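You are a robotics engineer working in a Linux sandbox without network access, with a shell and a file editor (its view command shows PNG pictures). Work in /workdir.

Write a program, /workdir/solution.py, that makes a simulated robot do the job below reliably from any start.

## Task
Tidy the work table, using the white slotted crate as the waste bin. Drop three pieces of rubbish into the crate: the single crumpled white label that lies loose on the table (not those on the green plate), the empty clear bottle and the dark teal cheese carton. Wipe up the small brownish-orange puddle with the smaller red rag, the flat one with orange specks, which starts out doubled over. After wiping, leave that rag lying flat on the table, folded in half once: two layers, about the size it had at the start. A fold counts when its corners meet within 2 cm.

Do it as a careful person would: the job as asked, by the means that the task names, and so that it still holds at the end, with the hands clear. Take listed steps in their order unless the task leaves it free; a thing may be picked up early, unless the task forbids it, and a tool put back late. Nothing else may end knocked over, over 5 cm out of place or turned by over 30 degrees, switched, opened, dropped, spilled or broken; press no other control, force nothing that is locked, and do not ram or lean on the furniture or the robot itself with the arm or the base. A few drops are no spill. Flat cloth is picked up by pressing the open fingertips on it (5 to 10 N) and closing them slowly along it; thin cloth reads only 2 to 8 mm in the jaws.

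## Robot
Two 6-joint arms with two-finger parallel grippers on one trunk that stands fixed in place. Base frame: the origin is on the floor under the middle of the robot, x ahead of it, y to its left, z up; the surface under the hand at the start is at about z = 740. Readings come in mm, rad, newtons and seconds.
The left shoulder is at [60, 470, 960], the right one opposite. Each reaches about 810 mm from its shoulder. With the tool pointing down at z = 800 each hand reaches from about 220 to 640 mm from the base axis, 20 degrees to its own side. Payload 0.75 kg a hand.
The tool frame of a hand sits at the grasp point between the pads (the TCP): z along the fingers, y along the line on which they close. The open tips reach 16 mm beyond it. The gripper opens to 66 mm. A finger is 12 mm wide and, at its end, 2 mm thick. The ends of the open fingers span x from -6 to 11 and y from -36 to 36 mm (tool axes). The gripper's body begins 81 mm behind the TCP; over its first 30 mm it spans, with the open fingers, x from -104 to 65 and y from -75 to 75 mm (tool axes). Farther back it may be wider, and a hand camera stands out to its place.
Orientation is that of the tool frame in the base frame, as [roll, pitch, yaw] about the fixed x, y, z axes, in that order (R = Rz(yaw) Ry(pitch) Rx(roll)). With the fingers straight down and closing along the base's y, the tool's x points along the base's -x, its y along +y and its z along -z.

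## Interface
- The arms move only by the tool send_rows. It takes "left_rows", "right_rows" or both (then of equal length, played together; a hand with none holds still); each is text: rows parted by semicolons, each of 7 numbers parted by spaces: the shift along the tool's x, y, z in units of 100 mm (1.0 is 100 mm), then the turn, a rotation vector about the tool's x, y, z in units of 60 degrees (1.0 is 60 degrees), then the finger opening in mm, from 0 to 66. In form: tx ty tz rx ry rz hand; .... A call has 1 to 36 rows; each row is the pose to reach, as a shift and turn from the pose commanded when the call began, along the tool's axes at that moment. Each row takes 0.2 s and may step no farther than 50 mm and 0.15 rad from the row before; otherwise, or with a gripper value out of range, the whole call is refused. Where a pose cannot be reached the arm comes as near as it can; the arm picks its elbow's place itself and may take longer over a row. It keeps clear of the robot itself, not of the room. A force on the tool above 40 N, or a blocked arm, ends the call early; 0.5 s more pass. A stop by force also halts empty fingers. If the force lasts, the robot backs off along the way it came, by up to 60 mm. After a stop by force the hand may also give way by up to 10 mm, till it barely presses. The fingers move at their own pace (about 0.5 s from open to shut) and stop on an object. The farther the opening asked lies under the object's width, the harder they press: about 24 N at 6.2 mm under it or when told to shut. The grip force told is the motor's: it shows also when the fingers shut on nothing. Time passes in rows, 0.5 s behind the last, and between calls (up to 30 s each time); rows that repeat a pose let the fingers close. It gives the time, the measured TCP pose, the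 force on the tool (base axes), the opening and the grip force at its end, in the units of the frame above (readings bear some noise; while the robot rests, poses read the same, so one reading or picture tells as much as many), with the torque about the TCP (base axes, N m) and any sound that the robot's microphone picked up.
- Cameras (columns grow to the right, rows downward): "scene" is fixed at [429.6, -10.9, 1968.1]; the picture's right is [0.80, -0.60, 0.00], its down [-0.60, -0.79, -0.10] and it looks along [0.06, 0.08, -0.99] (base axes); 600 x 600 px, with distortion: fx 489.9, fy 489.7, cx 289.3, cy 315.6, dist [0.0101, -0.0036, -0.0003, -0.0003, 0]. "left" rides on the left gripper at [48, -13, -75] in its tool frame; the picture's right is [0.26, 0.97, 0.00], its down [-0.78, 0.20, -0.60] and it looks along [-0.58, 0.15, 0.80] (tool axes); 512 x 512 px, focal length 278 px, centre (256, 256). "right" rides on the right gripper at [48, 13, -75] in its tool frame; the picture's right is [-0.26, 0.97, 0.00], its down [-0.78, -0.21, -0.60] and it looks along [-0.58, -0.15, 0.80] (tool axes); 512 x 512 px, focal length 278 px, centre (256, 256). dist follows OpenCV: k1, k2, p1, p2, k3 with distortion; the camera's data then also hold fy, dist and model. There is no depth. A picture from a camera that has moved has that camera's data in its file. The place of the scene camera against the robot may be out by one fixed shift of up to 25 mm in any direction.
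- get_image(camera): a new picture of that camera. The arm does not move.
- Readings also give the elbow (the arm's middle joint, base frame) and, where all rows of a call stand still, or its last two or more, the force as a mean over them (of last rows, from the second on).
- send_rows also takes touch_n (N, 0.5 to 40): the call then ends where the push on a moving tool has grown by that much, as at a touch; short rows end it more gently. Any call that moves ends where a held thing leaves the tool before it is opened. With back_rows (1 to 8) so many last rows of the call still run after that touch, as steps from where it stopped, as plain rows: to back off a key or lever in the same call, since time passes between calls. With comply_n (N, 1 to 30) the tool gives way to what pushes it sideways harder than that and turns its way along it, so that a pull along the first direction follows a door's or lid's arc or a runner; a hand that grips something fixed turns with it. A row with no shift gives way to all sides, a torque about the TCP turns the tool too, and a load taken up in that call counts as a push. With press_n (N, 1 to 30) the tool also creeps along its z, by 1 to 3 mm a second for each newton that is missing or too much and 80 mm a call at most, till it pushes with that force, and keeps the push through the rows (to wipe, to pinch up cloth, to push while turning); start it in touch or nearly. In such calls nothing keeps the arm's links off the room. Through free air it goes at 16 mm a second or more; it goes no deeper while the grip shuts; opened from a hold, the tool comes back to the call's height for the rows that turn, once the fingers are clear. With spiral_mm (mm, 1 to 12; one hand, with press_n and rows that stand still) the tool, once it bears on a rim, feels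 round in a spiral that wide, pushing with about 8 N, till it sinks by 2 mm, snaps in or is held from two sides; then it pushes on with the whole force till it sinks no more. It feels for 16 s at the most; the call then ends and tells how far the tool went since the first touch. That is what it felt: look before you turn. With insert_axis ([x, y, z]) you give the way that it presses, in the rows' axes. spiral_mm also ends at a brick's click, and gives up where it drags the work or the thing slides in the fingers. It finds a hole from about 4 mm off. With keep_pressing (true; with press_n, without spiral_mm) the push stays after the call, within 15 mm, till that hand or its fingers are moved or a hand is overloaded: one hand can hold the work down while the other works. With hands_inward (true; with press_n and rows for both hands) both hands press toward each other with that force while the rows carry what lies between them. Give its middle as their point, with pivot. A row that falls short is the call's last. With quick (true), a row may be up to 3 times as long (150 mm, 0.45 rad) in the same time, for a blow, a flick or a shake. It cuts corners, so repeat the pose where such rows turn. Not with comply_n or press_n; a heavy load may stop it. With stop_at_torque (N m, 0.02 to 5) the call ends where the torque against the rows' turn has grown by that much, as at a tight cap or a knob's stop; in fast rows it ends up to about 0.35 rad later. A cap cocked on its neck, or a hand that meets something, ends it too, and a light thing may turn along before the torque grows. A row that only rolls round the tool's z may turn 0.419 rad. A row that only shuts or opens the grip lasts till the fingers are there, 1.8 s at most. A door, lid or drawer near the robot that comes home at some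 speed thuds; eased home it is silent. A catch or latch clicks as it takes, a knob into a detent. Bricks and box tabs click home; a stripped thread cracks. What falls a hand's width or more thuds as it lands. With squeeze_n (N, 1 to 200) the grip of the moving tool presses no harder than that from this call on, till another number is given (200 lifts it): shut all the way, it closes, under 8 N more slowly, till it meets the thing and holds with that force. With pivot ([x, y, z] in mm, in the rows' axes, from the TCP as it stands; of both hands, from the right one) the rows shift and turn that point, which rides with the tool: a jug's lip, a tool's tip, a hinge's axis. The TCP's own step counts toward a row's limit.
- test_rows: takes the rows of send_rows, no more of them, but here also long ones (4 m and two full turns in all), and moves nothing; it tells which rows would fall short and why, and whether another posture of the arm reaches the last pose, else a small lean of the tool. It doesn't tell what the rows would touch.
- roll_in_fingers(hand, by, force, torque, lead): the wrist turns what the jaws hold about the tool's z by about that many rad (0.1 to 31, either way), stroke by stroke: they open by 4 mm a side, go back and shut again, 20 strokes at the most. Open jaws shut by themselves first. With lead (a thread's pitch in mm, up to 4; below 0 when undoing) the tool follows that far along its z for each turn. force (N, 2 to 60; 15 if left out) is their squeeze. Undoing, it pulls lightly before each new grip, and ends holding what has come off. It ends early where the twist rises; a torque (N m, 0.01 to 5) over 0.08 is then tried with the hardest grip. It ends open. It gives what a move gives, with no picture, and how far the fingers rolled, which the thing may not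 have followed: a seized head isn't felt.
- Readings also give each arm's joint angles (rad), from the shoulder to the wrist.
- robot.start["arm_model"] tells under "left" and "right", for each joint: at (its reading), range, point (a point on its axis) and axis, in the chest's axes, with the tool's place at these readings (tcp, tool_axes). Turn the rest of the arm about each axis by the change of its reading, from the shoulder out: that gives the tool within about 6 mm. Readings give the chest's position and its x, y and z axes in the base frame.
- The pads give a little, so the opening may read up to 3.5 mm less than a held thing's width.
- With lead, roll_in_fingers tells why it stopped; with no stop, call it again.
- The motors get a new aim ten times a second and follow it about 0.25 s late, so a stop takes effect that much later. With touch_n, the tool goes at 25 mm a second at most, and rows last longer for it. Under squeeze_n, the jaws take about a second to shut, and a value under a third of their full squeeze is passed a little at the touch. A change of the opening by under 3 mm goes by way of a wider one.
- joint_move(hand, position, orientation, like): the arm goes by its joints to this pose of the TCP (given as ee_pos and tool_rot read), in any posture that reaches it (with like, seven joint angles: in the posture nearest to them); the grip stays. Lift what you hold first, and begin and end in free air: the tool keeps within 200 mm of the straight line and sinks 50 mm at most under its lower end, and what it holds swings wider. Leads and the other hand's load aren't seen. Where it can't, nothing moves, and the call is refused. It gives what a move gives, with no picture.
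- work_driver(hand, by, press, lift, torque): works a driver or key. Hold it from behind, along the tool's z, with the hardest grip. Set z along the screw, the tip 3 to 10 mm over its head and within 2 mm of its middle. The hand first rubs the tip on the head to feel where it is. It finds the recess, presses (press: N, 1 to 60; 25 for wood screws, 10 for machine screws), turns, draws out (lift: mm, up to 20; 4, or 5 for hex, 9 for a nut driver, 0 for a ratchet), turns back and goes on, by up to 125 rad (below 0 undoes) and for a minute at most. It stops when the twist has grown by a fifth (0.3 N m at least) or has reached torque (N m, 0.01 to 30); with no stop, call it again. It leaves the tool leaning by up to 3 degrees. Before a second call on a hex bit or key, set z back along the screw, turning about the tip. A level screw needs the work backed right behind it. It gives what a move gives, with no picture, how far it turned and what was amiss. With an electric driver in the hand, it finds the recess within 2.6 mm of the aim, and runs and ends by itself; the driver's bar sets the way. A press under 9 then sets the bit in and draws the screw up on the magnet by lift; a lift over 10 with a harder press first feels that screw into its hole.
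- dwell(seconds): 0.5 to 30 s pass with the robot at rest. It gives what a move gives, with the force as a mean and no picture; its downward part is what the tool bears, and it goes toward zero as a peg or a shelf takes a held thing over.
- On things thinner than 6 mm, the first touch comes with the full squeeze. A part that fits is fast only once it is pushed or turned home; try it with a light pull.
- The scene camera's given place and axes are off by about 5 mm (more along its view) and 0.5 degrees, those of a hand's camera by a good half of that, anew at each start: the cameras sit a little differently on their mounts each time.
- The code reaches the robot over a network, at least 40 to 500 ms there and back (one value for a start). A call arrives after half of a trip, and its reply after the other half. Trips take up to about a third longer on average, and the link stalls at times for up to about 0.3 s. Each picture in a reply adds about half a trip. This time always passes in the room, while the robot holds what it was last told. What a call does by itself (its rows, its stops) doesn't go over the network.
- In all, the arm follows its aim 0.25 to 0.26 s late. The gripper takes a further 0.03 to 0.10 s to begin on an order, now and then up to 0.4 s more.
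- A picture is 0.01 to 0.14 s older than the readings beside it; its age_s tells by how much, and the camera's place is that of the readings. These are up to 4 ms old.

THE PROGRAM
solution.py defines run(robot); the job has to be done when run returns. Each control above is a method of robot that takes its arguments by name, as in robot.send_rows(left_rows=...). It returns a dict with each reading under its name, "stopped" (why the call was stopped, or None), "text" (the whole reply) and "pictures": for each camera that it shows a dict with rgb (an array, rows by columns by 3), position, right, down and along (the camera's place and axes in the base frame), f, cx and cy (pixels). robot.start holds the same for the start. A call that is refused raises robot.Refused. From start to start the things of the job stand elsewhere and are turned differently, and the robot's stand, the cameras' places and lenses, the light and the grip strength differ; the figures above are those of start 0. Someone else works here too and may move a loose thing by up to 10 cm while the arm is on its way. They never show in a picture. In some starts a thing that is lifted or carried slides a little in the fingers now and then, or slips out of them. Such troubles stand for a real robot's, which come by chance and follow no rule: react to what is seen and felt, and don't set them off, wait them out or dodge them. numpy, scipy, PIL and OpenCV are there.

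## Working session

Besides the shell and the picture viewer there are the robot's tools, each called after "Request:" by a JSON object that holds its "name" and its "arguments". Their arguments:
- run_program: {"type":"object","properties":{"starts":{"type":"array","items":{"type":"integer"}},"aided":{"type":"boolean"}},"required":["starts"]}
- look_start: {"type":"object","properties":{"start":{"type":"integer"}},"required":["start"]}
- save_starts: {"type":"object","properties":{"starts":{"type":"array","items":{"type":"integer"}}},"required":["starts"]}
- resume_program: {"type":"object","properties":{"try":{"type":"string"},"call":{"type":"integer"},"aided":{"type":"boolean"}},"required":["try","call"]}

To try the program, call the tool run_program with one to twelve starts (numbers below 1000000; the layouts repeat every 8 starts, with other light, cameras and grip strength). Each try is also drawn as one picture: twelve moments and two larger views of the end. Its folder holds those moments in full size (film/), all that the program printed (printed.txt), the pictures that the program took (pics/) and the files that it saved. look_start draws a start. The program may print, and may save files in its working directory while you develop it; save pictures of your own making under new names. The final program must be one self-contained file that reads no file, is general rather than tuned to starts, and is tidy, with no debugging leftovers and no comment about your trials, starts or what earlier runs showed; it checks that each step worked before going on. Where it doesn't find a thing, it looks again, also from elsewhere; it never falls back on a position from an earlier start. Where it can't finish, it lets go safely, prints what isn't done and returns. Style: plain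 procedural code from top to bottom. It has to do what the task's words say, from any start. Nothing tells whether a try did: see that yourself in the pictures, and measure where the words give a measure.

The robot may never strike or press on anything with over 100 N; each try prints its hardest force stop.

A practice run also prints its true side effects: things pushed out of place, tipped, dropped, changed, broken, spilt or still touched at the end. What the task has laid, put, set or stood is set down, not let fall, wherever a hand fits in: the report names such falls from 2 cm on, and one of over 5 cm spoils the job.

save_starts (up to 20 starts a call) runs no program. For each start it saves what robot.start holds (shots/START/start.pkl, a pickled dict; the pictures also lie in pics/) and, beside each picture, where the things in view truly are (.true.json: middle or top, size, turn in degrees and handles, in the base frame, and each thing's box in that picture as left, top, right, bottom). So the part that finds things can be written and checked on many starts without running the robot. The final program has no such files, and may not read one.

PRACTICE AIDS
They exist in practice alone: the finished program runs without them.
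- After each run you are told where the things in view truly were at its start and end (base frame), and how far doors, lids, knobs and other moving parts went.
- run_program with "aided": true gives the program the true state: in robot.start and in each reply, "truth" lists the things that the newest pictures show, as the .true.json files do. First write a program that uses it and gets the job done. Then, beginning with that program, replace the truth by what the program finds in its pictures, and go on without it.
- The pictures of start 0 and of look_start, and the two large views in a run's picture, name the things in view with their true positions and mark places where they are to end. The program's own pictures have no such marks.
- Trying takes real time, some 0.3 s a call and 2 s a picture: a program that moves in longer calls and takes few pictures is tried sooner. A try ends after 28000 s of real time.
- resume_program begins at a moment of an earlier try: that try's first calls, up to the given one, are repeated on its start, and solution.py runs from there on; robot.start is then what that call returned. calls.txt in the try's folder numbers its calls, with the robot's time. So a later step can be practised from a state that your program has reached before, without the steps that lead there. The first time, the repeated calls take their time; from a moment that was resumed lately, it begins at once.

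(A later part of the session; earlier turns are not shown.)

```bash
cd /workdir && cat p_motion.py p_job.py
```

```text
"""Tidy the work table: bin the rubbish, wipe up the puddle, leave the rag folded.

Lengths are in mm and angles in degrees, in the robot's base frame. A pose is a 4 x 4 matrix.
"""
import functools
import itertools

import cv2
import numpy as np
from scipy.ndimage import binary_fill_holes
from scipy.optimize import least_squares
from scipy.spatial.transform import Rotation

TABLE = 740.0
TIP = 16.0                      # the fingertips lie this far beyond the TCP
OPEN = 66.0
UPPER_ARM, FOREARM, HAND = 305.8, 300.0, 200.0
JOINT_LOW = np.radians([-170, -85, 20, -100, 14, -170])
JOINT_HIGH = np.radians([170, 80.5, 162, 100, 124, 170])
CRATE, CRATE_INSIDE = (461.0, 323.0), (415.0, 280.0)        # sides of its rim and of its floor
CRATE_FLOOR, CRATE_TOP = TABLE + 6, TABLE + 145
BOTTLE_TOP, BOTTLE_AXIS = TABLE + 157, TABLE + 24           # standing and lying
HANDLES = (0.43, 0.55, 0.31, 0.7, 0.84)     # how far along the fold the upper layer may be pinched
INSET = 9.4                     # pinched farther in or nearer to its edge, the upper layer escapes the jaws
CARTON_FACES = ((122, 58, 35), (122, 35, 58), (58, 35, 122))    # sides of the top face, and its height
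SAFE = 955.0                    # a hand at this height passes over all on the table
STAND_EDGE = 188.0              # the robot's own stand overhangs the table this far
WORK_MIDDLE, WORK_HALF = np.array([430.0, 90.0]), (270, 440)
CRATE_AREA_MIDDLE, CRATE_AREA_HALF = np.array([650.0, 200.0]), (260, 420)
DOWN = np.array([0.0, 0.0, -1.0])

STATE = {}                      # the robot, its last reply, and what is known of each arm
KNOWN = {}                      # where the things are


class Trouble(Exception):
    """A step cannot be done."""


# ---------------------------------------------------------------- geometry

def heading(angle):
    return np.array([np.cos(np.radians(angle)), np.sin(np.radians(angle))])


def bearing(vector):
    return np.degrees(np.arctan2(vector[1], vector[0]))


def wrap(angle, period=360):
    return (angle + period / 2) % period - period / 2


def length(vector):
    return float(np.linalg.norm(vector))


def turning(vector):
    return Rotation.from_rotvec(vector, degrees=True).as_matrix()


def make_pose(point, axes):
    pose = np.eye(4)
    pose[:3, :3], pose[:3, 3] = axes, point
    return pose


def pose_at(xy, z, yaw, lean=(0, 0)):
    """Fingers down, hand camera looking along `yaw`; the fingers then lean along the vector `lean`."""
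    axes = turning([lean[1], -lean[0], 0]) @ turning([0, 0, yaw]) @ np.diag([-1.0, 1.0, -1.0])
    return make_pose([xy[0], xy[1], z], axes)


def shifted(pose, xy=(0, 0), z=0):
    return make_pose(pose[:3, 3] + [xy[0], xy[1], z], pose[:3, :3])


def joints(hand, pose):
    """Waist, upper arm, elbow and wrist angles for a pose, be they within their limits or not."""
    axes = STATE[hand]['twist'].T @ pose[:3, :3]
    x, y, z = pose[:3, 3] - HAND * axes[:, 2] - STATE[hand]['shoulder']
    cosine = np.clip((x * x + y * y + z * z - UPPER_ARM ** 2 - FOREARM ** 2) / (2 * UPPER_ARM * FOREARM), -1, 1)
    bend = np.arccos(cosine)
    upper = np.arctan2(np.hypot(x, y), z) - np.arctan2(FOREARM * np.sin(bend), UPPER_ARM + FOREARM * cosine)
    waist = np.arctan2(y, x)
    wrist = Rotation.from_euler('ZY', [waist, upper + bend]).inv() * Rotation.from_matrix(axes)
    return np.r_[waist, upper, bend, wrist.as_euler('ZYZ')]


def allowed(angles):
    return np.all((angles > JOINT_LOW) & (angles < JOINT_HIGH))


def pose_of_joints(hand, angles):
    waist, upper, bend = angles[:3]
    forearm = Rotation.from_euler('ZY', [waist, upper + bend])
    tool = forearm * Rotation.from_euler('ZYZ', angles[3:])
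    point = (Rotation.from_euler('ZY', [waist, upper]).apply([0, 0, UPPER_ARM])
             + forearm.apply([0, 0, FOREARM]) + tool.apply([0, 0, HAND]))
    return make_pose(STATE[hand]['shoulder'] + point, STATE[hand]['twist'] @ tool.as_matrix())


def outward(hand, xy):
    return bearing(np.asarray(xy) - STATE[hand]['shoulder'][:2])


def can_reach(hand, pose, spare):
    """Whether the arm can take the pose, and one a little farther out and lower too."""
    farther = shifted(pose, spare * heading(outward(hand, pose[:2, 3])), -spare)
    return allowed(joints(hand, pose)) and allowed(joints(hand, farther))


# ---------------------------------------------------------------- motion

def begin(robot):
    STATE.update(robot=robot, reply=robot.start, white={})
    KNOWN.clear()
    KNOWN.update({'binned': [], 'seen in crate': set(), 'not done': {}})
    for hand in ('left', 'right'):
        shoulder = np.add(robot.start['chest position'], robot.start['arm_model'][hand]['point'][1])
        STATE[hand] = {'shoulder': shoulder, 'twist': np.eye(3), 'mount': np.zeros(3), 'lag': np.zeros(3),
                       'grip': width(hand), 'brightest': 0}
        STATE[hand]['aim'] = measured(hand)
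        STATE[hand]['in_camera'] = np.linalg.inv(camera_pose(robot.start['pictures'][hand])) @ measured(hand)


def camera_pose(picture):
    return make_pose(picture['position'], np.transpose([picture['right'], picture['down'], picture['along']]))


def measured(hand):
    axes = Rotation.from_euler('xyz', STATE['reply'][hand + '_tool_rot']).as_matrix()
    return make_pose(STATE['reply'][hand + '_ee_pos'], STATE[hand]['twist'] @ axes)


def place(hand):
    return np.array(STATE['reply'][hand + '_ee_pos'])


def width(hand):
    return STATE['reply'][hand + '_grip_width']


def aim(hand):
    return STATE[hand]['aim']


def play(hand, poses, grip=None, hold=0, **options):
    """Send the hand through the poses while the fingers go to `grip`. True if nothing stopped it."""
    arm = STATE[hand]
    grips = np.linspace(arm['grip'], arm['grip'] if grip is None else grip, len(poses) + 1)[1:]
    steps = list(zip(poses, grips)) + [(poses[-1], grips[-1])] * hold
    sunk = 0.0
    for first in range(0, len(steps), 24):
        batch = [(shifted(pose, z=sunk), opening) for pose, opening in steps[first:first + 24]]
        axes = arm['twist'].T @ arm['aim'][:3, :3]
        rows = [np.r_[axes.T @ (pose - arm['aim'])[:3, 3] / 100,
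                      Rotation.from_matrix(arm['aim'][:3, :3].T @ pose[:3, :3]).as_rotvec(degrees=True) / 60,
                      np.clip(opening, 0, OPEN)] for pose, opening in batch]
        if 'press_n' in options:
            options['insert_axis'] = (axes.T @ DOWN).tolist()
        text = ';'.join(' '.join(f'{value:.5f}' for value in row) for row in rows)
        reply = STATE['reply'] = STATE['robot'].send_rows(**{hand + '_rows': text}, **options)
        arm['aim'], arm['grip'] = batch[-1]
        if reply['stopped'] or 'out of reach' in reply['text']:
            arm['aim'] = measured(hand)
            return False
        if 'press_n' in options:
            creep = place(hand)[2] - 16 - arm['aim'][2, 3]      # pressing leaves the aim under the hand
            arm['aim'], sunk = shifted(arm['aim'], z=creep), sunk + creep
    return True


def slide(hand, goal, grip=None, step=30, rows=1, **options):
    """Move in a straight line, at most `step` mm a row."""
    start = aim(hand)
    shift = (goal - start)[:3, 3]
    turn = Rotation.from_matrix(goal[:3, :3] @ start[:3, :3].T).as_rotvec(degrees=True)
    count = int(np.ceil(max(rows, length(shift) / step, length(turn) / 7)))
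    poses = [make_pose(start[:3, 3] + share * shift, turning(share * turn) @ start[:3, :3])
             for share in np.arange(1, count + 1) / count]
    return play(hand, poses, grip, **options)


def nudge(hand, xy=(0, 0), z=0, **options):
    return slide(hand, shifted(aim(hand), xy, z), **options)


def swing(hand, goal, grip=None, step=40):
    """Move through free air by the joints, no lower than the straight line."""
    first, last = joints(hand, aim(hand)), joints(hand, goal)
    for count in range(1, 200):
        poses = [aim(hand)]
        for share in np.arange(1, count + 1) / count:
            pose = pose_of_joints(hand, first + share * (last - first))
            poses.append(shifted(pose, z=max(0, aim(hand)[2, 3] * (1 - share) + goal[2, 3] * share - pose[2, 3])))
        if all(length((b - a)[:3, 3]) < step and length((b - a)[:3, :3]) < 0.19 for a, b in zip(poses, poses[1:])):
            break
    return play(hand, poses[1:], grip)


def press(hand, force):
    """Creep straight down until the fingertips bear with this force."""
    for turn in range(5):
        height = place(hand)[2]
        nudge(hand, rows=8, press_n=force)
        if turn and abs(place(hand)[2] - height) < 0.7:
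            break


def rise(hand, height, **options):
    """Let off the sideways lag of the joints, then go straight up."""
    here = place(hand)
    slide(hand, make_pose([here[0], here[1], aim(hand)[2, 3]], aim(hand)[:3, :3]))
    return slide(hand, make_pose(here + [0, 0, height + 8], aim(hand)[:3, :3]), **options)


def tips_on(xy, z, yaw, lean=(0, 0)):
    """The pose that puts the middle of the fingertips at this place."""
    pose = pose_at(xy, z, yaw, lean)
    return make_pose(pose[:3, 3] - TIP * pose[:3, 2], pose[:3, :3])


def against_creep(hand, pose, creep):
    """The shift that makes up for the soft arm, which slips outwards by `creep` as it goes straight down."""
    return -creep * heading(outward(hand, pose[:2, 3]))


def come_down(hand, pose, clearance, within=1.5):
    """Arrive this far above the pose. Coming in along the same slope each time, the joints trail alike."""
    arm, out = STATE[hand], outward(hand, pose[:2, 3])
    run_in = -14 * heading(out) + 10 * heading(out + 90)
    for _ in range(4):
        goal = shifted(pose, arm['lag'][:2], clearance + arm['lag'][2])
        slide(hand, shifted(goal, run_in, 42))
        if not slide(hand, goal, step=15):
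            return False
        miss = pose[:3, 3] + [0, 0, clearance] - place(hand)
        arm['lag'] = np.clip(arm['lag'] + miss, -16, 16)
        if length(miss[:2]) < within and abs(miss[2]) < 7:
            break
    return True


# ---------------------------------------------------------------- searching

def travel(hand, goal, grip=None):
    """Go to a pose through free air."""
    if goal is None:
        raise Trouble('the place is out of reach')
    if not any(swing(hand, goal, grip) for _ in range(3)):
        raise Trouble(f'the {hand} arm is held up')


def rest_pose(hand):
    side = 1 if hand == 'left' else -1
    return pose_at([310, 540 * side], 1020, 15 * side)


def park(hand):
    travel(hand, rest_pose(hand))


def watch(hand, xy, z, height, angle=None):
    """Look at a place from above, with a line of heading `angle` across the picture."""
    yaw = outward(hand, xy) if angle is None else across_picture(hand, xy, angle)
    pose = watch_pose(hand, xy, z, height, yaw)
    if pose is None:
        pose = watch_pose(hand, xy, z, height, outward(hand, xy))
    travel(hand, pose, OPEN)
    return look(hand)


def wide_views(hand):
    """The scene camera's view with the arm out of the way, then the hand's views from across the table."""
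    park(hand)
    yield look('scene')
    side = 1 if hand == 'left' else -1
    for x, y in ((300, 240), (300, -20), (420, -20), (420, 240), (540, 240), (520, 20), (220, 150), (380, 480)):
        yield watch(hand, np.array([x, y * side]), TABLE, 385, 90)


def off_crate(things):
    crate = KNOWN.get('crate')
    return [thing for thing in things if not crate or beyond(thing['middle'], crate['middle'], crate['angle'], CRATE) > 0]


def seek(hand, finder, hint=None):
    """Find a thing on the table and look at it from straight above; None if it is nowhere."""
    tried = []
    for view in itertools.chain([None] if hint else [], wide_views(hand)):
        for guess in [hint] if view is None else off_crate(finder(view, WORK_MIDDLE, WORK_HALF)):
            if any(length(guess['middle'] - spot) < 20 for spot in tried):
                continue
            for within in (12, 20, 30):
                height = max(TABLE + 295 - guess['z'], 215)
                angle = guess['angle'] if guess['long'] > 65 else None
                if watch_pose(hand, guess['middle'], guess['z'], height, outward(hand, guess['middle'])) is None:
                    break
                close = watch(hand, guess['middle'], guess['z'], height, angle)
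                found = off_crate(finder(close, guess['middle'], 130 + guess['long'] / 2))
                if not found:
                    break
                if length(found[0]['middle'] - guess['middle']) < within:
                    return dict(found[0], view=close)
                guess = found[0]
            if view is not None:
                tried.append(guess['middle'])
    return None


def calibrate(hand, thing, finder, shade, border, slope=0):
    """Learn the camera's mount and the hand's tilt from two views of a flat thing."""
    for offset, camera_z in ((55, TABLE + 295), (45, TABLE + 330)):
        spots = [thing['middle'] + side * heading(thing['angle']) for side in (-offset, offset)]
        views = [watch(hand, spot, thing['z'], camera_z - thing['z'], thing['angle']) for spot in spots]
        find_fingertips(views[-1])
        if level(hand, views, thing, finder, shade, border, slope):
            return


def watch_crate(middle):
    """Look at the crate's floor, most of all at the near half. None if it is out of reach."""
    out = outward('left', middle)
    spot = middle - 70 * heading(out)
    return None if watch_pose('left', spot, CRATE_FLOOR, 360, out) is None else watch('left', spot, CRATE_FLOOR, 360)


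def locate_crate():
    """Find the crate's rim, then make sure of its middle from close by."""
    for view in wide_views('left'):
        crate = find_crate(view, CRATE_AREA_MIDDLE, CRATE_AREA_HALF)
        close = crate and watch_crate(crate['middle'])
        hub = find_hub(close, crate['middle']) if close else None
        if hub is not None:
            KNOWN['crate'] = dict(crate, middle=hub, view=close, in_scene=crate if view['camera'] == 'scene' else None)
            return
    raise Trouble('the crate was not found')


def crate_has_gained(name):
    """Whether something new darkens the crate's floor since it was last looked at."""
    crate = KNOWN['crate']
    before, crate['view'] = crate['view'], watch_crate(crate['middle']) or crate['view']
    grid = plot(crate['middle'], np.divide(CRATE_INSIDE, 2) - 8, 1.0, crate['angle'])
    shades = np.log([from_above(view, grid, CRATE_FLOOR).mean(axis=-1) + 0.05 for view in (before, crate['view'])])
    shades[:, np.isnan(shades).any(axis=0)] = np.nan
    old, new = (np.nan_to_num(blur(shade, 2) - blur(shade, 25)) for shade in shades)
    limit = cv2.erode(old, disc(4)) - 0.08
    nudges = itertools.product(range(-16, 17, 4), repeat=2)
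    darker = min((new < np.roll(limit, shift, (0, 1)) for shift in nudges), key=np.sum)
    if name == 'label':     # it does not roll away from where it is laid
        darker &= np.linalg.norm(grid - KNOWN['binned'][-1][0], axis=-1) < 75
< truncated lines 354-365 >
...] - old['angle'], 180)) < 5:
        return False
    crate.update(middle=crate['middle'] + shift, angle=new['angle'], in_scene=new)
    KNOWN['binned'] = [(spot + shift, top) for spot, top in KNOWN['binned']]
    return True


# ---------------------------------------------------------------- room for the hand

def fence(middle, angle, sides, heights, margin):
    """Points round a rectangle at these heights: rows of x, y, z and the distance to keep."""
    corners = [middle + (a * sides[0] * heading(angle) + b * sides[1] * heading(angle + 90)) / 2
               for a, b in ((1, 1), (-1, 1), (-1, -1), (1, -1), (1, 1))]
    ring = np.concatenate([np.linspace(a, b, int(length(b - a) / 10) + 2) for a, b in zip(corners, corners[1:])])
    return np.concatenate([np.c_[ring, np.tile([z, margin], (len(ring), 1))] for z in heights])


def column(xy, top, margin):
    return np.array([[*xy, z, margin] for z in np.arange(top, TABLE, -15)])


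def crate_walls(margin):
    crate = KNOWN['crate']
    rings = [(CRATE, CRATE_TOP)] + [(np.add(CRATE_INSIDE, 16 - depth / 9), CRATE_TOP - depth) for depth in range(0, 130, 15)]
    return np.concatenate([fence(crate['middle'], crate['angle'], sides, [z], margin) for sides, z in rings])


def obstacles(but):
    """What the hand has to keep clear of while it takes one thing."""
    parts = [np.array([[STAND_EDGE, y, z, 15] for y in range(-600, 600, 20) for z in (770, 800, 833)])]
    if 'crate' in KNOWN:
        parts.append(crate_walls(20))
    carton, bottle = (KNOWN.get(name) if name != but else None for name in ('carton', 'bottle'))
    if carton:
        parts.append(fence(carton['middle'], carton['angle'], carton['sides'], np.arange(carton['z'], TABLE, -20), 7))
    if bottle and bottle['lying']:
        parts.append(fence(*lying_body(bottle), [TABLE + 20, TABLE + 45], 7))
    elif bottle:
        parts.append(np.r_[column(bottle['middle'], BOTTLE_TOP - 17, 35), column(bottle['middle'], BOTTLE_TOP - 55, 43)])
    return parts


def lying_body(bottle):
    return bottle['middle'] + 70 * heading(bottle['angle']), bottle['angle'], (158, 50)


def clearance(pose, opening, points, load=None):
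    """The room that the gripper, and what it holds, has beyond the distance to keep from the points."""
    half = opening / 2
    boxes = [((-8, -half - 5, -10), (11, half + 5, TIP)), ((-22, -half - 24, -45), (18, half + 24, -10)),
             ((-40, -half - 42, -75), (27, half + 42, -45)), ((-104, -75, -111), (65, 75, -75)),
             ((-22, -24, -230), (20, 24, -111))]
    if load is not None:
        boxes.append((load.min(axis=0), load.max(axis=0)))
    low, high = np.array(boxes).transpose(1, 0, 2)[:, :, None]
    local = (points[:, :3] - pose[:3, 3]) @ pose[:3, :3]
    return (np.maximum(low - local, local - high).max(axis=2) - points[:, 3]).min()


def best_grip(hand, name, point, depth, choices):
    """Of the choices (yaw, opening, cost), the most upright grip that is in reach and has room."""
    others = [points[np.linalg.norm(points[:, :2] - point[:2], axis=1) < 260] for points in obstacles(name)]
    options = [(cost + abs(lean) + 4 * abs(roll), yaw, opening, lean, roll)
               for yaw, opening, cost in choices for lean in range(-40, 41, 4) for roll in (0, -6, 6, -12, 12)]
    best = (np.inf, None, None)
    for cost, yaw, opening, lean, roll in sorted(options):
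        if cost >= best[0]:
            break
        pose = pose_at(point, point[2], yaw, lean * heading(yaw) + roll * heading(yaw + 90))
        pose[:3, 3] -= depth * pose[:3, 2]
        short = [0] + [max(0, -clearance(pose, opening, points)) for points in others if len(points)]
        cost += 4 * sum(short)
        if max(short) < 12 and cost < best[0] and all(can_reach(hand, shifted(pose, z=up), 10) for up in (0, 100)):
            best = (cost, pose, opening)
    if best[1] is None:
        raise Trouble(f'there is no room to take the {name}')
    return best[1:]


def raised(hand, pose, angle):
    """The pose with the whole arm swung up about the shoulder."""
    shoulder = STATE[hand]['shoulder']
    turn = turning(np.r_[angle * heading(outward(hand, pose[:2, 3]) - 90), 0])
    return make_pose(shoulder + turn @ (pose[:3, 3] - shoulder), turn @ pose[:3, :3])


def lowest(pose, load):
    return pose[2, 3] + (load @ pose[2, :3]).min()


def below(pose, load):
    return (pose[:3, 3] + pose[:3, :3] @ load.mean(axis=0))[:2]


def pose_in_crate(hand, load, drops, least_lean):
    """A pose that holds the load low over the crate's floor, clear of the walls and of what lies there.

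    Each of the drops is a height over the floor, the least room for it, and its cost.
    """
    crate = KNOWN['crate']
    points = np.concatenate([crate_walls(0)] + [column(spot, top - 30, 30) for spot, top in KNOWN['binned']])
    best = (-np.inf, None)
    for spot in plot(crate['middle'], np.divide(CRATE, 2) - 75, 16, crate['angle']).reshape(-1, 2):
        yaw = outward(hand, spot)
        leaning = [(lean, pose_at(spot, 0, yaw, lean * heading(yaw))) for lean in range(least_lean, 55, 3)]
        for (height, needed, cost), (spare, stretch) in itertools.product(drops, ((16, 0), (3, 10))):
            poses = ((lean, shifted(pose, z=CRATE_FLOOR + height - lowest(pose, load))) for lean, pose in leaning)
            lean, pose = next((option for option in poses if can_reach(hand, option[1], spare)), (0, None))
            if pose is None:
                continue
            near = points[np.linalg.norm(points[:, :2] - (pose[:2, 3] - 90 * pose[:2, 2]), axis=1) < 230]
            footprint = np.float32(pose[:3, 3] + load @ pose[:3, :3].T)[:, :2]
            room = -beyond(footprint, crate['middle'], crate['angle'], CRATE_INSIDE).max() - 12
            if len(near):
                room = min(room, *(clearance(raised(hand, pose, up), 50, near, load) for up in (0, 3, 6, 10)))
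            hull = cv2.convexHull(footprint.copy())
            apart = sum(min(-cv2.pointPolygonTest(hull, other.tolist(), True), 55) for other, _ in KNOWN['binned'])
            score = min(room, 30) + 2 * min(room, 8) + 0.9 * apart - 0.35 * lean - cost - stretch
            if room > needed and score > best[0]:
                best = (score, pose)
    if best[1] is None:
        raise Trouble('the crate is out of reach')
    return best[1]


# ---------------------------------------------------------------- taking and binning

def holds(hand):
    return 0.15 < width(hand) < OPEN - 3


def clear_above(hand, pose, top, load=np.array([[0, 0, TIP]])):
    """The pose over this one that has the fingertips, or the load, above `top`; straight up where it can be."""
    while lowest(pose, load) < top:
        higher = shifted(pose, z=10)
        pose = higher if can_reach(hand, higher, 4) else raised(hand, pose, 1)
    return pose


def go_above(hand, pose, height, grip):
    """Go to a place at least so high over the pose, passing above all that stands on the table."""
    travel(hand, clear_above(hand, pose, max(pose[2, 3] + height, SAFE) - TIP - 5), grip)


def go_clear(hand, load=np.array([[0, 0, TIP]])):
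    """Lift the hand, and its load, above all that stands on the table."""
    rise(hand, 25, step=12)
    slide(hand, clear_above(hand, aim(hand), SAFE - TIP, load), step=25)


def shut(hand, force):
    """Close the fingertips slowly along what they press on."""
    for _ in range(4):
        if nudge(hand, grip=0, rows=8, hold=3, press_n=force):
            return
        STATE[hand]['grip'] = width(hand)


def box_points(pose, middle, angle, sides, top):
    """The corners of a thing that stands on the table, in the axes of the hand that grips it."""
    corners = fence(middle, angle, sides, [TABLE, top], 0)[:, :3]
    return (corners - pose[:3, 3]) @ pose[:3, :3]


def take_label(hand, label):
    """Press the fingertips on the label and pinch it up. Held down so, it cannot spring away as it buckles."""
    choices = [(label['angle'] + turn, 26, 0.12 * abs(wrap(turn, 180))) for turn in range(0, 360, 10)]
    pose, opening = best_grip(hand, 'label', np.r_[label['middle'], TABLE], TIP, choices)
    bearing_part = 2.5 - 6 * np.clip(pose[2, 0] / 0.2, -1, 1)       # leaning fingertips touch with one corner
    pose = shifted(pose, -bearing_part * pose[:2, 0])
    go_above(hand, pose, 120, OPEN)
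    shift = label_shift(label, look(hand)) if come_down(hand, pose, 55, 5) else None
    if shift is None:
        return None
    nudge(hand, grip=opening, z=30)
    if not come_down(hand, shifted(pose, shift + against_creep(hand, pose, 2.5)), 24, 2):
        return None
    press(hand, 5)
    if place(hand)[2] > pose[2, 3] + 14:
        return None
    shut(hand, 5)
    return np.array([[x, y, z] for x in (-12, 12) for y in (-10, 10) for z in (0, TIP)])


def take_bottle(hand, bottle):
    """Grip the bottle by its cap, or by its body where it lies with the cap close to the crate."""
    out, crate = outward(hand, bottle['middle']), KNOWN['crate']
    if bottle['lying']:
        spots = [bottle['middle'] + along * heading(bottle['angle']) for along in (2, 60, 110)]
        spot = max(spots, key=lambda spot: min(beyond(spot, crate['middle'], crate['angle'], CRATE), 80))
        point, hover = np.r_[spot, BOTTLE_AXIS], 72
        choices = [(yaw, OPEN, abs(wrap(yaw - out)) / 20) for yaw in (bottle['angle'], bottle['angle'] + 180)]
    else:
        point, hover = np.r_[bottle['middle'], BOTTLE_TOP - 12], 62
        choices = [(out + turn, OPEN, abs(turn) / 10) for turn in range(-90, 91, 30)]
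    pose, _ = best_grip(hand, 'bottle', point, 0, choices)
    go_above(hand, pose, 110, OPEN)
    come_down(hand, pose, hover, 5)
    caps = (lying_caps if bottle['lying'] else upright_caps)(look(hand), bottle['middle'], 90)
    shifts = [cap['middle'] - bottle['middle'] for cap in caps if length(cap['middle'] - bottle['middle']) < 25]
    if not shifts:
        return None
    shift = np.median(shifts, axis=0)
    pose = shifted(pose, shift)
    if not (come_down(hand, pose, hover - 30, 3) and lower(hand, pose)):
        return None
    nudge(hand, grip=0, rows=5, hold=3)
    gripped = shifted(measured(hand), -shift)
    if bottle['lying']:     # it may swing down in the fingers
        return np.r_[box_points(gripped, *lying_body(bottle), TABLE + 48), [[0, 0, 150]]]
    return box_points(gripped, bottle['middle'], out, (50, 50), BOTTLE_TOP)


def take_carton(hand, carton):
    """Grip the carton across its width, which only just fits between the fingers."""
    out, depth = outward(hand, carton['middle']), min(carton['z'] - TABLE - 9, 36)
    choices = [(yaw, OPEN, abs(wrap(yaw - out)) / 20) for yaw in (carton['angle'], carton['angle'] + 180)]
    pose, _ = best_grip(hand, 'carton', np.r_[carton['middle'], carton['z'] - depth], TIP, choices)
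    go_above(hand, pose, 140, OPEN)
    come_down(hand, pose, depth + 32, 4)
    shift = drift(carton['view'], look(hand), carton['middle'], carton['z'], print_shade)
    if shift is None:
        return None
    pose = shifted(pose, shift + against_creep(hand, pose, 4.5))
    for aside in (0, 3, -3):
        if come_down(hand, shifted(pose, aside * pose[:2, 1]), depth + 16, 1.5) and lower(hand, pose):
            nudge(hand, grip=0, rows=4, hold=3)
            return box_points(measured(hand), carton['middle'] + shift, carton['angle'], carton['sides'], carton['z'])
        rise(hand, 20, step=10)
    return None


def lower(hand, pose):
    """Go straight down to the pose's height. False if the fingers land on something."""
    for _ in range(3):
        miss = pose[2, 3] - place(hand)[2]
        if miss > -4:
            return True
        if not nudge(hand, z=miss, step=8) or aim(hand)[2, 3] < place(hand)[2] - 26:
            break
    return place(hand)[2] < pose[2, 3] + 7


def put_in_crate(hand, name, load):
    """Carry the load over the crate, lower it and let go. False if it is lost on the way.

    Crushed paper springs away when it falls, and may be too thin to feel: it is always laid on the floor.
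    """
    paper = name == 'label'
    drops = (((0, -28, 0), (40, -10, 120), (160, 5, 200)) if paper else
             ((25, 20, 0), (60, 18, 4), (100, 14, 11), (165, 8, 22)))
    for tries_left in (2, 1, 0):
        if not (paper or holds(hand)):
            return False
        pose = pose_in_crate(hand, load, drops, 36 if paper else 0)
        path = [shifted(pose, z=16 if paper else 0)]
        while lowest(path[0], load) < SAFE - TIP:
            path.insert(0, raised(hand, path[0], 1.5))
        travel(hand, path[0])
        if tries_left and (crate_has_moved() or not (paper or holds(hand))):
            continue
        if play(hand, path) or not tries_left or place(hand)[2] < path[-1][2, 3] + 40:
            break
        slide(hand, path[0], step=20)
    arrived = holds(hand)
    if paper:
        press(hand, 3)
    STATE[hand]['grip'] = min(width(hand), 56)
    nudge(hand, grip=30 if paper else OPEN, rows=8, hold=1)
    nudge(hand, grip=48 if paper else OPEN, rows=3)
    KNOWN['binned'].append((below(pose, load), BOTTLE_TOP + 6 if name == 'bottle' else TABLE + 45))
    for _ in range(3):
        back = [pose for pose in path[::-1] if pose[2, 3] > aim(hand)[2, 3]] or path[:1]
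        if slide(hand, back[0], step=10) and play(hand, back):
            break
    return arrived


def bin_rubbish(name, finder, take):
    """Take one piece of rubbish to the crate; if it is missed or lost, look for it again."""
    hand = 'left'
    if 'crate' not in KNOWN:
        locate_crate()
    for _ in range(6):
        thing = KNOWN[name] = seek(hand, finder, KNOWN.get(name))
        if thing is None and name in KNOWN['seen in crate']:
            return
        if thing is None:
            raise Trouble(f'the {name} is neither on the table nor to be seen in the crate')
        load = take(hand, thing)
        if load is None:
            go_clear(hand)
            continue
        go_clear(hand, load)
        if not holds(hand) and (name != 'label' or finder(look(hand), thing['middle'], 110)):
            continue
        arrived = put_in_crate(hand, name, load)
        gained = crate_has_gained(name)
        if name == 'label' and not gained:      # it may cling to a finger
            nudge(hand, grip=0, rows=4)
            put_in_crate(hand, name, load)
            gained = crate_has_gained(name)
        if gained:
            KNOWN['seen in crate'].add(name)
            if arrived or name == 'label':
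                KNOWN[name] = None
                return
    raise Trouble(f'the {name} could not be carried to the crate')


def survey():
    """Set up the left hand's camera, and find the crate and the things round the label."""
    park('right')
    carton = seek('left', find_carton)
    if carton:
        calibrate('left', carton, find_carton, print_shade, -6)
    locate_crate()
    find_fingertips(KNOWN['crate']['view'])
    KNOWN['carton'] = seek('left', find_carton, carton)
    KNOWN['bottle'] = seek('left', find_bottle)
```

```bash
cd /workdir && sed -n 108,126p p_job.py; cat p_rag.py
```

```text
    nudges = itertools.product(range(-16, 17, 4), repeat=2)
    darker = min((new < np.roll(limit, shift, (0, 1)) for shift in nudges), key=np.sum)
    if name == 'label':     # it does not roll away from where it is laid
        darker &= np.linalg.norm(grid - KNOWN['binned'][-1][0], axis=-1) < 75
    return darker.sum() > 110


def crate_has_moved():
    """Whether the scene camera shows the crate elsewhere than before; if so, follow it."""
    crate = KNOWN['crate']
    old = crate['in_scene']
    new = old and find_crate(look('scene'), old['middle'], 130)
    if not new or new['score'] < 0.6 * old['score']:
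        return False
    shift = new['middle'] - old['middle']
    if length(shift) < 14 and abs(wrap(new['angle'] - old['angle'], 180)) < 5:
        return False
    crate.update(middle=crate['middle'] + shift, angle=new['angle'], in_scene=new)
    KNOWN['binned'] = [(spot + shift, top) for spot, top in KNOWN['binned']]


# ---------------------------------------------------------------- wiping and folding

def cloth_shade(colours):
    return redness(colours).clip(0.25, 1) - 0.25


def with_maps(rag):
    """The rag with maps of its silhouette and of its specks, in cells of 1 mm."""
    grid = plot(rag['middle'], 170, 1.0)
    colours = np.nan_to_num(from_above(rag['view'], grid, rag['z']))
    cloth = cv2.fillPoly(np.zeros(grid.shape[:2], np.uint8), [np.int32(np.round(rag['outline'] - grid[0, 0]))], 1)
    cloth = grown(grown(cloth, 9), -9)
    share = colours[..., 1] / (colours[..., 0] + 0.05)
    specks = grown(cloth, -3) * (share - np.median(share[cloth]) - 0.04).clip(0, 0.15)
    return dict(rag, corner=grid[0, 0], silhouette=blur(cloth, 2), specks=np.sqrt(blur(specks, 2)))


def sample(rag, feature, grid):
    return cv2.remap(rag[feature], np.float32(grid - rag['corner']), None, cv2.INTER_LINEAR)


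def in_rag(rag, points):
    """Places as distances along the fold and from it."""
    return (points - rag['origin']) @ np.array([rag['along'], rag['across']]).T


def fold_marks(rag):
    """The near and far corners of both layers, and a handle for each on the upper layer's edge."""
    middle = rag['origin'] + rag['long'] / 2 * rag['along'] + 65 * rag['across']
    edge = flap_edge(rag['view'], plot(middle, (rag['long'] / 2 + 8, 45), 0.5, rag['angle']))
    outline, traced = in_rag(rag, rag['outline']), in_rag(rag, edge)
    share = traced[:, 0] / rag['long']
    near, far = traced[abs(share - 0.13) < 0.06], traced[share > 0.8]
    handles = [edge[abs(share - wanted) < 0.03] for wanted in HANDLES]
    if min(map(len, [near, far, *handles])) < 2:
        raise Trouble('the upper layer of the rag does not show')
    under = [outline[np.argmax(outline @ [-1, 0.8])] + [1, -1], outline[np.argmax(outline @ [1, 0.8])] + [2, 0]]
    over = [near[np.argmax(near @ [-0.42, 1])] - [4, 7], far[np.argmax(far @ [1, 1])] - [0, 3]]     # less the shadow
    under, over = (rag['origin'] + corners @ np.array([rag['along'], rag['across']]) for corners in (under, over))
    slopes = [np.clip(wrap(bearing(part[-1] - part[0]) - rag['angle']), -20, 20) for part in handles]
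    return {'under': under, 'over': over, 'handles': [part.mean(axis=0) for part in handles],
            'headings': rag['angle'] + np.array(slopes), 'edge': traced}


def follow(rag, marks, latest, feature, band, spot, radius, guess, turns, reach=36):
    """Where a piece of the rag round `spot` is in a later view, and how far it has turned.

    The piece is cut to a band of distances beyond the upper layer's edge.
    """
    image = sample(latest, feature, plot(guess, radius + reach, 1.0, rag['angle']))
    unlikely = 0.15 / radius * np.linalg.norm(plot(np.zeros(2), reach + 0.5, 1.0) + 0.5, axis=-1)
    best = (-1, guess, 0)
    for turn in turns:
        piece = plot(spot, radius, 1.0, rag['angle'] - turn)
        along, across = np.moveaxis(in_rag(rag, piece), -1, 0)
        over_edge = across - np.interp(along, *marks['edge'].T)
        mask = (over_edge > band[0]) & (over_edge < band[1]) & (across > 8)
        mask = np.float32(mask & (np.linalg.norm(piece - spot, axis=-1) < radius))
        fit = cv2.matchTemplate(image, sample(rag, feature, piece), cv2.TM_CCOEFF_NORMED, mask=mask)
        _, score, _, (column, row) = cv2.minMaxLoc(np.nan_to_num(fit, posinf=0, neginf=0).clip(-1, 1) - unlikely)
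        if score > best[0]:
            best = (score, guess + (column - reach) * rag['along'] - (row - reach) * rag['across'], turn)
    return best[1:]


def carried(points, old, new, turn):
    return new + (np.array(points) - old) @ turning([0, 0, turn])[:2, :2].T


def marks_now(rag, marks, latest):
    """The marks, followed into a later view: the lower layer by its outline, the upper one by its specks.

    Each layer is matched as a whole first, and then piece by piece, since it bends.
    """
    track = functools.partial(follow, with_maps(rag), marks, with_maps(latest))
    middle, flap = marks['under'].mean(axis=0), marks['over'].mean(axis=0)
    moved, turned = latest['centre'] - rag['centre'], wrap(latest['angle'] - rag['angle'], 180)
    at, turn = track('silhouette', (-12, 99), middle, 125, middle + moved, turned + np.arange(-15, 16, 1.5))
    pieces = zip(((-40, 99), (26, 99)), marks['under'], (50, 105), carried(marks['under'], middle, at, turn))
    under = [track('silhouette', *piece, turn + np.arange(-12, 13, 2), 20)[0] for piece in pieces]
    at, turn = track('specks', (-99, 1), flap, 110, flap + moved + 8 * rag['across'], turned + np.arange(-24, 13, 2))
    spots = [*marks['over'], *marks['handles']]
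    places, turns = zip(*(track('specks', (-99, 1), spot, 64, guess, turn + np.arange(-12, 13, 1.5), 16)
                          for spot, guess in zip(spots, carried(spots, flap, at, turn))))
    return {'under': np.array(under), 'over': np.array(places[:2]), 'handles': places[2:],
            'headings': marks['headings'] + turns[2:]}


def edge_beyond(view, spot, pose, outwards):
    """How far outwards of the spot a close view has the upper layer's edge; NaN if it does not show."""
    near = heading(bearing(pose[:, 0]))
    edge = flap_edge(view, plot(spot + 11.5 * near, (23.5, 13), 0.5, bearing(near)), shadowed=True)
    beside = [(point - spot) @ outwards for point in edge if abs((point - spot) @ near - 4) < 6]
    return np.mean(beside) if beside else np.nan


def inset(hand, outwards):
    """How far inside the upper layer's edge the inner fingertip stands."""
    view = look(hand)
    tool = STATE[hand]['twist'] @ view['tool']
    return width(hand) / 2 + edge_beyond(view, (view['tcp'] + TIP * tool[:, 2])[:2], tool, outwards)


def lift_off(hand, height):
    """Take the fingertips off the cloth. The soft arm would slip inwards as it rises, and drag the cloth."""
    goal = place(hand)[2] + height
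    nudge(hand, -against_creep(hand, aim(hand), 3), 24, step=5)
    for _ in range(4):
        if place(hand)[2] < goal - 1:
            nudge(hand, z=goal - place(hand)[2], step=8)


def land(hand, view, spot, pose, opening, force, outwards=None):
    """Press the fingertips on the rag, checking from close by that they are at the spot.

    Given the way `outwards` across the upper layer's edge, they are set astride that edge to the millimetre.
    """
    go_above(hand, pose, 65, opening)
    shift, bias = np.zeros(2), 0
    for allowed_miss in (1.4, 1.5, 1.8, 2.2):
        come_down(hand, shifted(pose, shift), 24, 4)
        close = look(hand)
        shift = drift(view, close, spot, TABLE + 3, cloth_shade)
        if shift is not None and outwards is not None:
            shift += (edge_beyond(close, spot + shift, pose, outwards) + bias) * outwards
        if shift is None or not length(shift) < 32:
            break
        come_down(hand, shifted(pose, shift + against_creep(hand, pose, 2.5)), 18, 0.9)
        press(hand, force)
        if outwards is None:
            now = drift(view, look(hand), spot, TABLE + 3, cloth_shade)
            if now is not None and length(pose[:2, 3] + now - place(hand)[:2]) < 7:
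                return True
        else:
            miss = inset(hand, outwards) - INSET
            if abs(miss) < allowed_miss:
                return True
            bias += 0.5 * np.nan_to_num(miss).clip(-3, 3)
        lift_off(hand, 20)
    go_clear(hand)
    return False


def still_wet(hand, puddle):
    """What is left of the puddle; None if the table is clean there."""
    view = watch(hand, puddle['middle'], TABLE, 290)
    grid = plot(puddle['middle'], puddle['long'] / 2 + 30, 0.75)
    colours = blur(from_above(view, grid), 1)
    table = np.isfinite(colours[..., 0]) & ~grown(redness(colours) > 0.25, 8)
    wet = grown(grown(table & (tan(colours) > np.percentile(tan(colours)[table], 30) + 0.07), -2), 2)
    return dict(puddle, middle=grid[wet].mean(axis=0)) if wet.sum() * 0.75 ** 2 > 40 else None


def wipe_puddle():
    """Press on the rag and draw it flat, broadside on, right over the puddle."""
    hand = 'right'
    rag = seek(hand, find_rag)
    if rag is None:
        raise Trouble('the small rag was not found')
    calibrate(hand, rag, find_rag, cloth_shade, 20, slope=0.015)        # it is thicker at the fold
    puddle = seek(hand, find_puddle)
    if puddle is None:
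        raise Trouble('the puddle was not found')
    for _ in range(5):
        rag = KNOWN['rag'] = seek(hand, find_rag, rag)
        if rag is None:
            raise Trouble('the small rag was not found')
        centre = rag['centre']
        broadside = bearing(puddle['middle'] - centre) - wrap(bearing(puddle['middle'] - centre) - rag['angle'] + 90, 180)
        way = heading(broadside + np.clip(wrap(bearing(puddle['middle'] - centre) - broadside) * 0.75, -30, 30))
        offsets = rag['outline'] - centre
        lane = offsets[abs(offsets @ heading(bearing(way) + 90)) < 20] @ way
        spot = centre + min(36, lane.max() - 20) * way
        stroke = way * ((puddle['middle'] - centre) @ way - lane.min() + puddle['long'] / 2)
        yaw = outward(hand, spot) + wrap(rag['angle'] + 90 - outward(hand, spot), 180)
        pose, opening = best_grip(hand, 'rag', np.r_[spot, TABLE], TIP, [(yaw, 24, 0)])
        if not land(hand, rag['view'], spot, pose, opening, 4):
            continue
        goal = place(hand)[:2] + stroke
        for _ in range(3):
            if nudge(hand, goal - place(hand)[:2], step=10, press_n=4):
                break
            press(hand, 4)
        go_clear(hand)
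        rag = KNOWN['rag'] = dict(rag, middle=rag['middle'] + stroke)
        puddle = still_wet(hand, puddle)
        if puddle is None:
            return
    raise Trouble('some of the puddle is left')


def pull_upper_layer(hand, view, handle, angle, pull, roll):
    """Pinch the free edge of the upper layer and draw it along just over the lower one.

    One finger presses on the layer and pushes its edge against the other, which `roll` lifts a little.
    Returns how many layers the pinch held, or None if the fingers could not be set on the edge.
    """
    outwards = heading(angle - 90)
    yaw = outward(hand, handle) + wrap(angle - outward(hand, handle), 180)
    poses = (tips_on(handle, TABLE, yaw, roll * outwards + lean * heading(yaw)) for lean in range(0, 40, 4))
    pose = next((pose for pose in poses if can_reach(hand, pose, 10)), None)
    if pose is None or not land(hand, view, handle, pose, 20, 3, outwards):
        return None
    shut(hand, 3)
    layers = 0 if not holds(hand) or STATE['reply'][hand + '_grip_force'] < 4 else 1 if width(hand) < 1.65 else 2
    if layers == 2:     # opening on the cloth smooths the crease out again
        nudge(hand, grip=22, rows=8, hold=1, press_n=3)
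    goal = place(hand) + np.r_[pull, 6]
    lift_off(hand, 5)
    for _ in range(9 if layers == 1 else 0):
        miss = goal - place(hand)
        if length(miss[:2]) < 2 or not holds(hand):
            break
        nudge(hand, 0.6 * miss[:2], 0.5 * miss[2], step=4)
    nudge(hand, grip=22, rows=5)
    go_clear(hand)
    return layers


def fold_rag():
    """Bring the corners of the upper layer onto those of the lower one."""
    hand, roll, fresh = 'right', 4, [0, 0, 0, 1, 1, 2, 2, 3, 3, 4, 4]
    rag = latest = seek(hand, find_rag, KNOWN.get('rag'))
    if rag is None:
        raise Trouble('the small rag was not found')
    marks = now = fold_marks(rag)
    for attempt in range(12):
        near, far = now['under'] - now['over']
        if length(near) < 18 and length(far) < 16:
            return
        if not fresh:
            break
        which = fresh[0] if length(near) > 17 else max(fresh, key=HANDLES.__getitem__)
        gap = near + (far - near) * (HANDLES[which] - 0.13) / 0.83
        pull = 0.52 * (gap @ rag['along']) * rag['along'] + 0.85 * (gap @ rag['across']) * rag['across']
        layers = pull_upper_layer(hand, latest['view'], now['handles'][which], now['headings'][which], pull, roll)
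        latest = seek(hand, find_rag, latest)
        if latest is None:
            raise Trouble('the small rag was not found again')
        now = marks_now(rag, marks, latest)
        fresh.remove(which)
        if layers == 1:     # pinched again at its crease, the cloth comes up with both layers
            fresh = [other for other in fresh if other != which]
        roll = np.clip(roll + {0: -1.2, 2: 1.5}.get(layers, 0), 1.5, 6)
    raise Trouble(f'the corners of the rag are {length(near):.0f} and {length(far):.0f} mm apart')


# ---------------------------------------------------------------- the job

def let_go(hand):
    """Put down what the hand holds, and take the hand out of the way."""
    if holds(hand) and STATE[hand]['grip'] < 1:
        for _ in range(4):
            height = place(hand)[2]
            press(hand, 4)
            if place(hand)[2] > height - 10:
                break
        nudge(hand, grip=OPEN, rows=10)
    go_clear(hand)
    swing(hand, rest_pose(hand), OPEN)


def attempt(what, hand, step, *arguments):
    """Do one step. If it fails, note why and let go safely."""
    try:
        step(*arguments)
        KNOWN['not done'].pop(what, None)
    except (Trouble, STATE['robot'].Refused, ValueError, cv2.error) as trouble:
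        KNOWN['not done'][what] = trouble
        let_go(hand)
    return what not in KNOWN['not done']


def run(robot):
    begin(robot)
    rubbish = [('label', find_label, take_label), ('bottle', find_bottle, take_bottle),
               ('carton', find_carton, take_carton)]
    try:
        attempt('looking over the table', 'left', survey)
        for _ in range(2):      # a piece that was hemmed in may be free once the others are gone
            rubbish = [piece for piece in rubbish if not attempt(f'binning the {piece[0]}', 'left', bin_rubbish, *piece)]
        attempt('parking the left arm', 'left', park, 'left')
        attempt('wiping up the puddle', 'right', wipe_puddle)
        attempt('folding the rag', 'right', fold_rag)
        attempt('parking the right arm', 'right', park, 'right')
    except robot.Refused as refusal:
        KNOWN['not done']['all later steps, since an arm cannot be moved clear'] = refusal
    for what, why in KNOWN['not done'].items():
        print(f'Not done: {what}: {why}')
```

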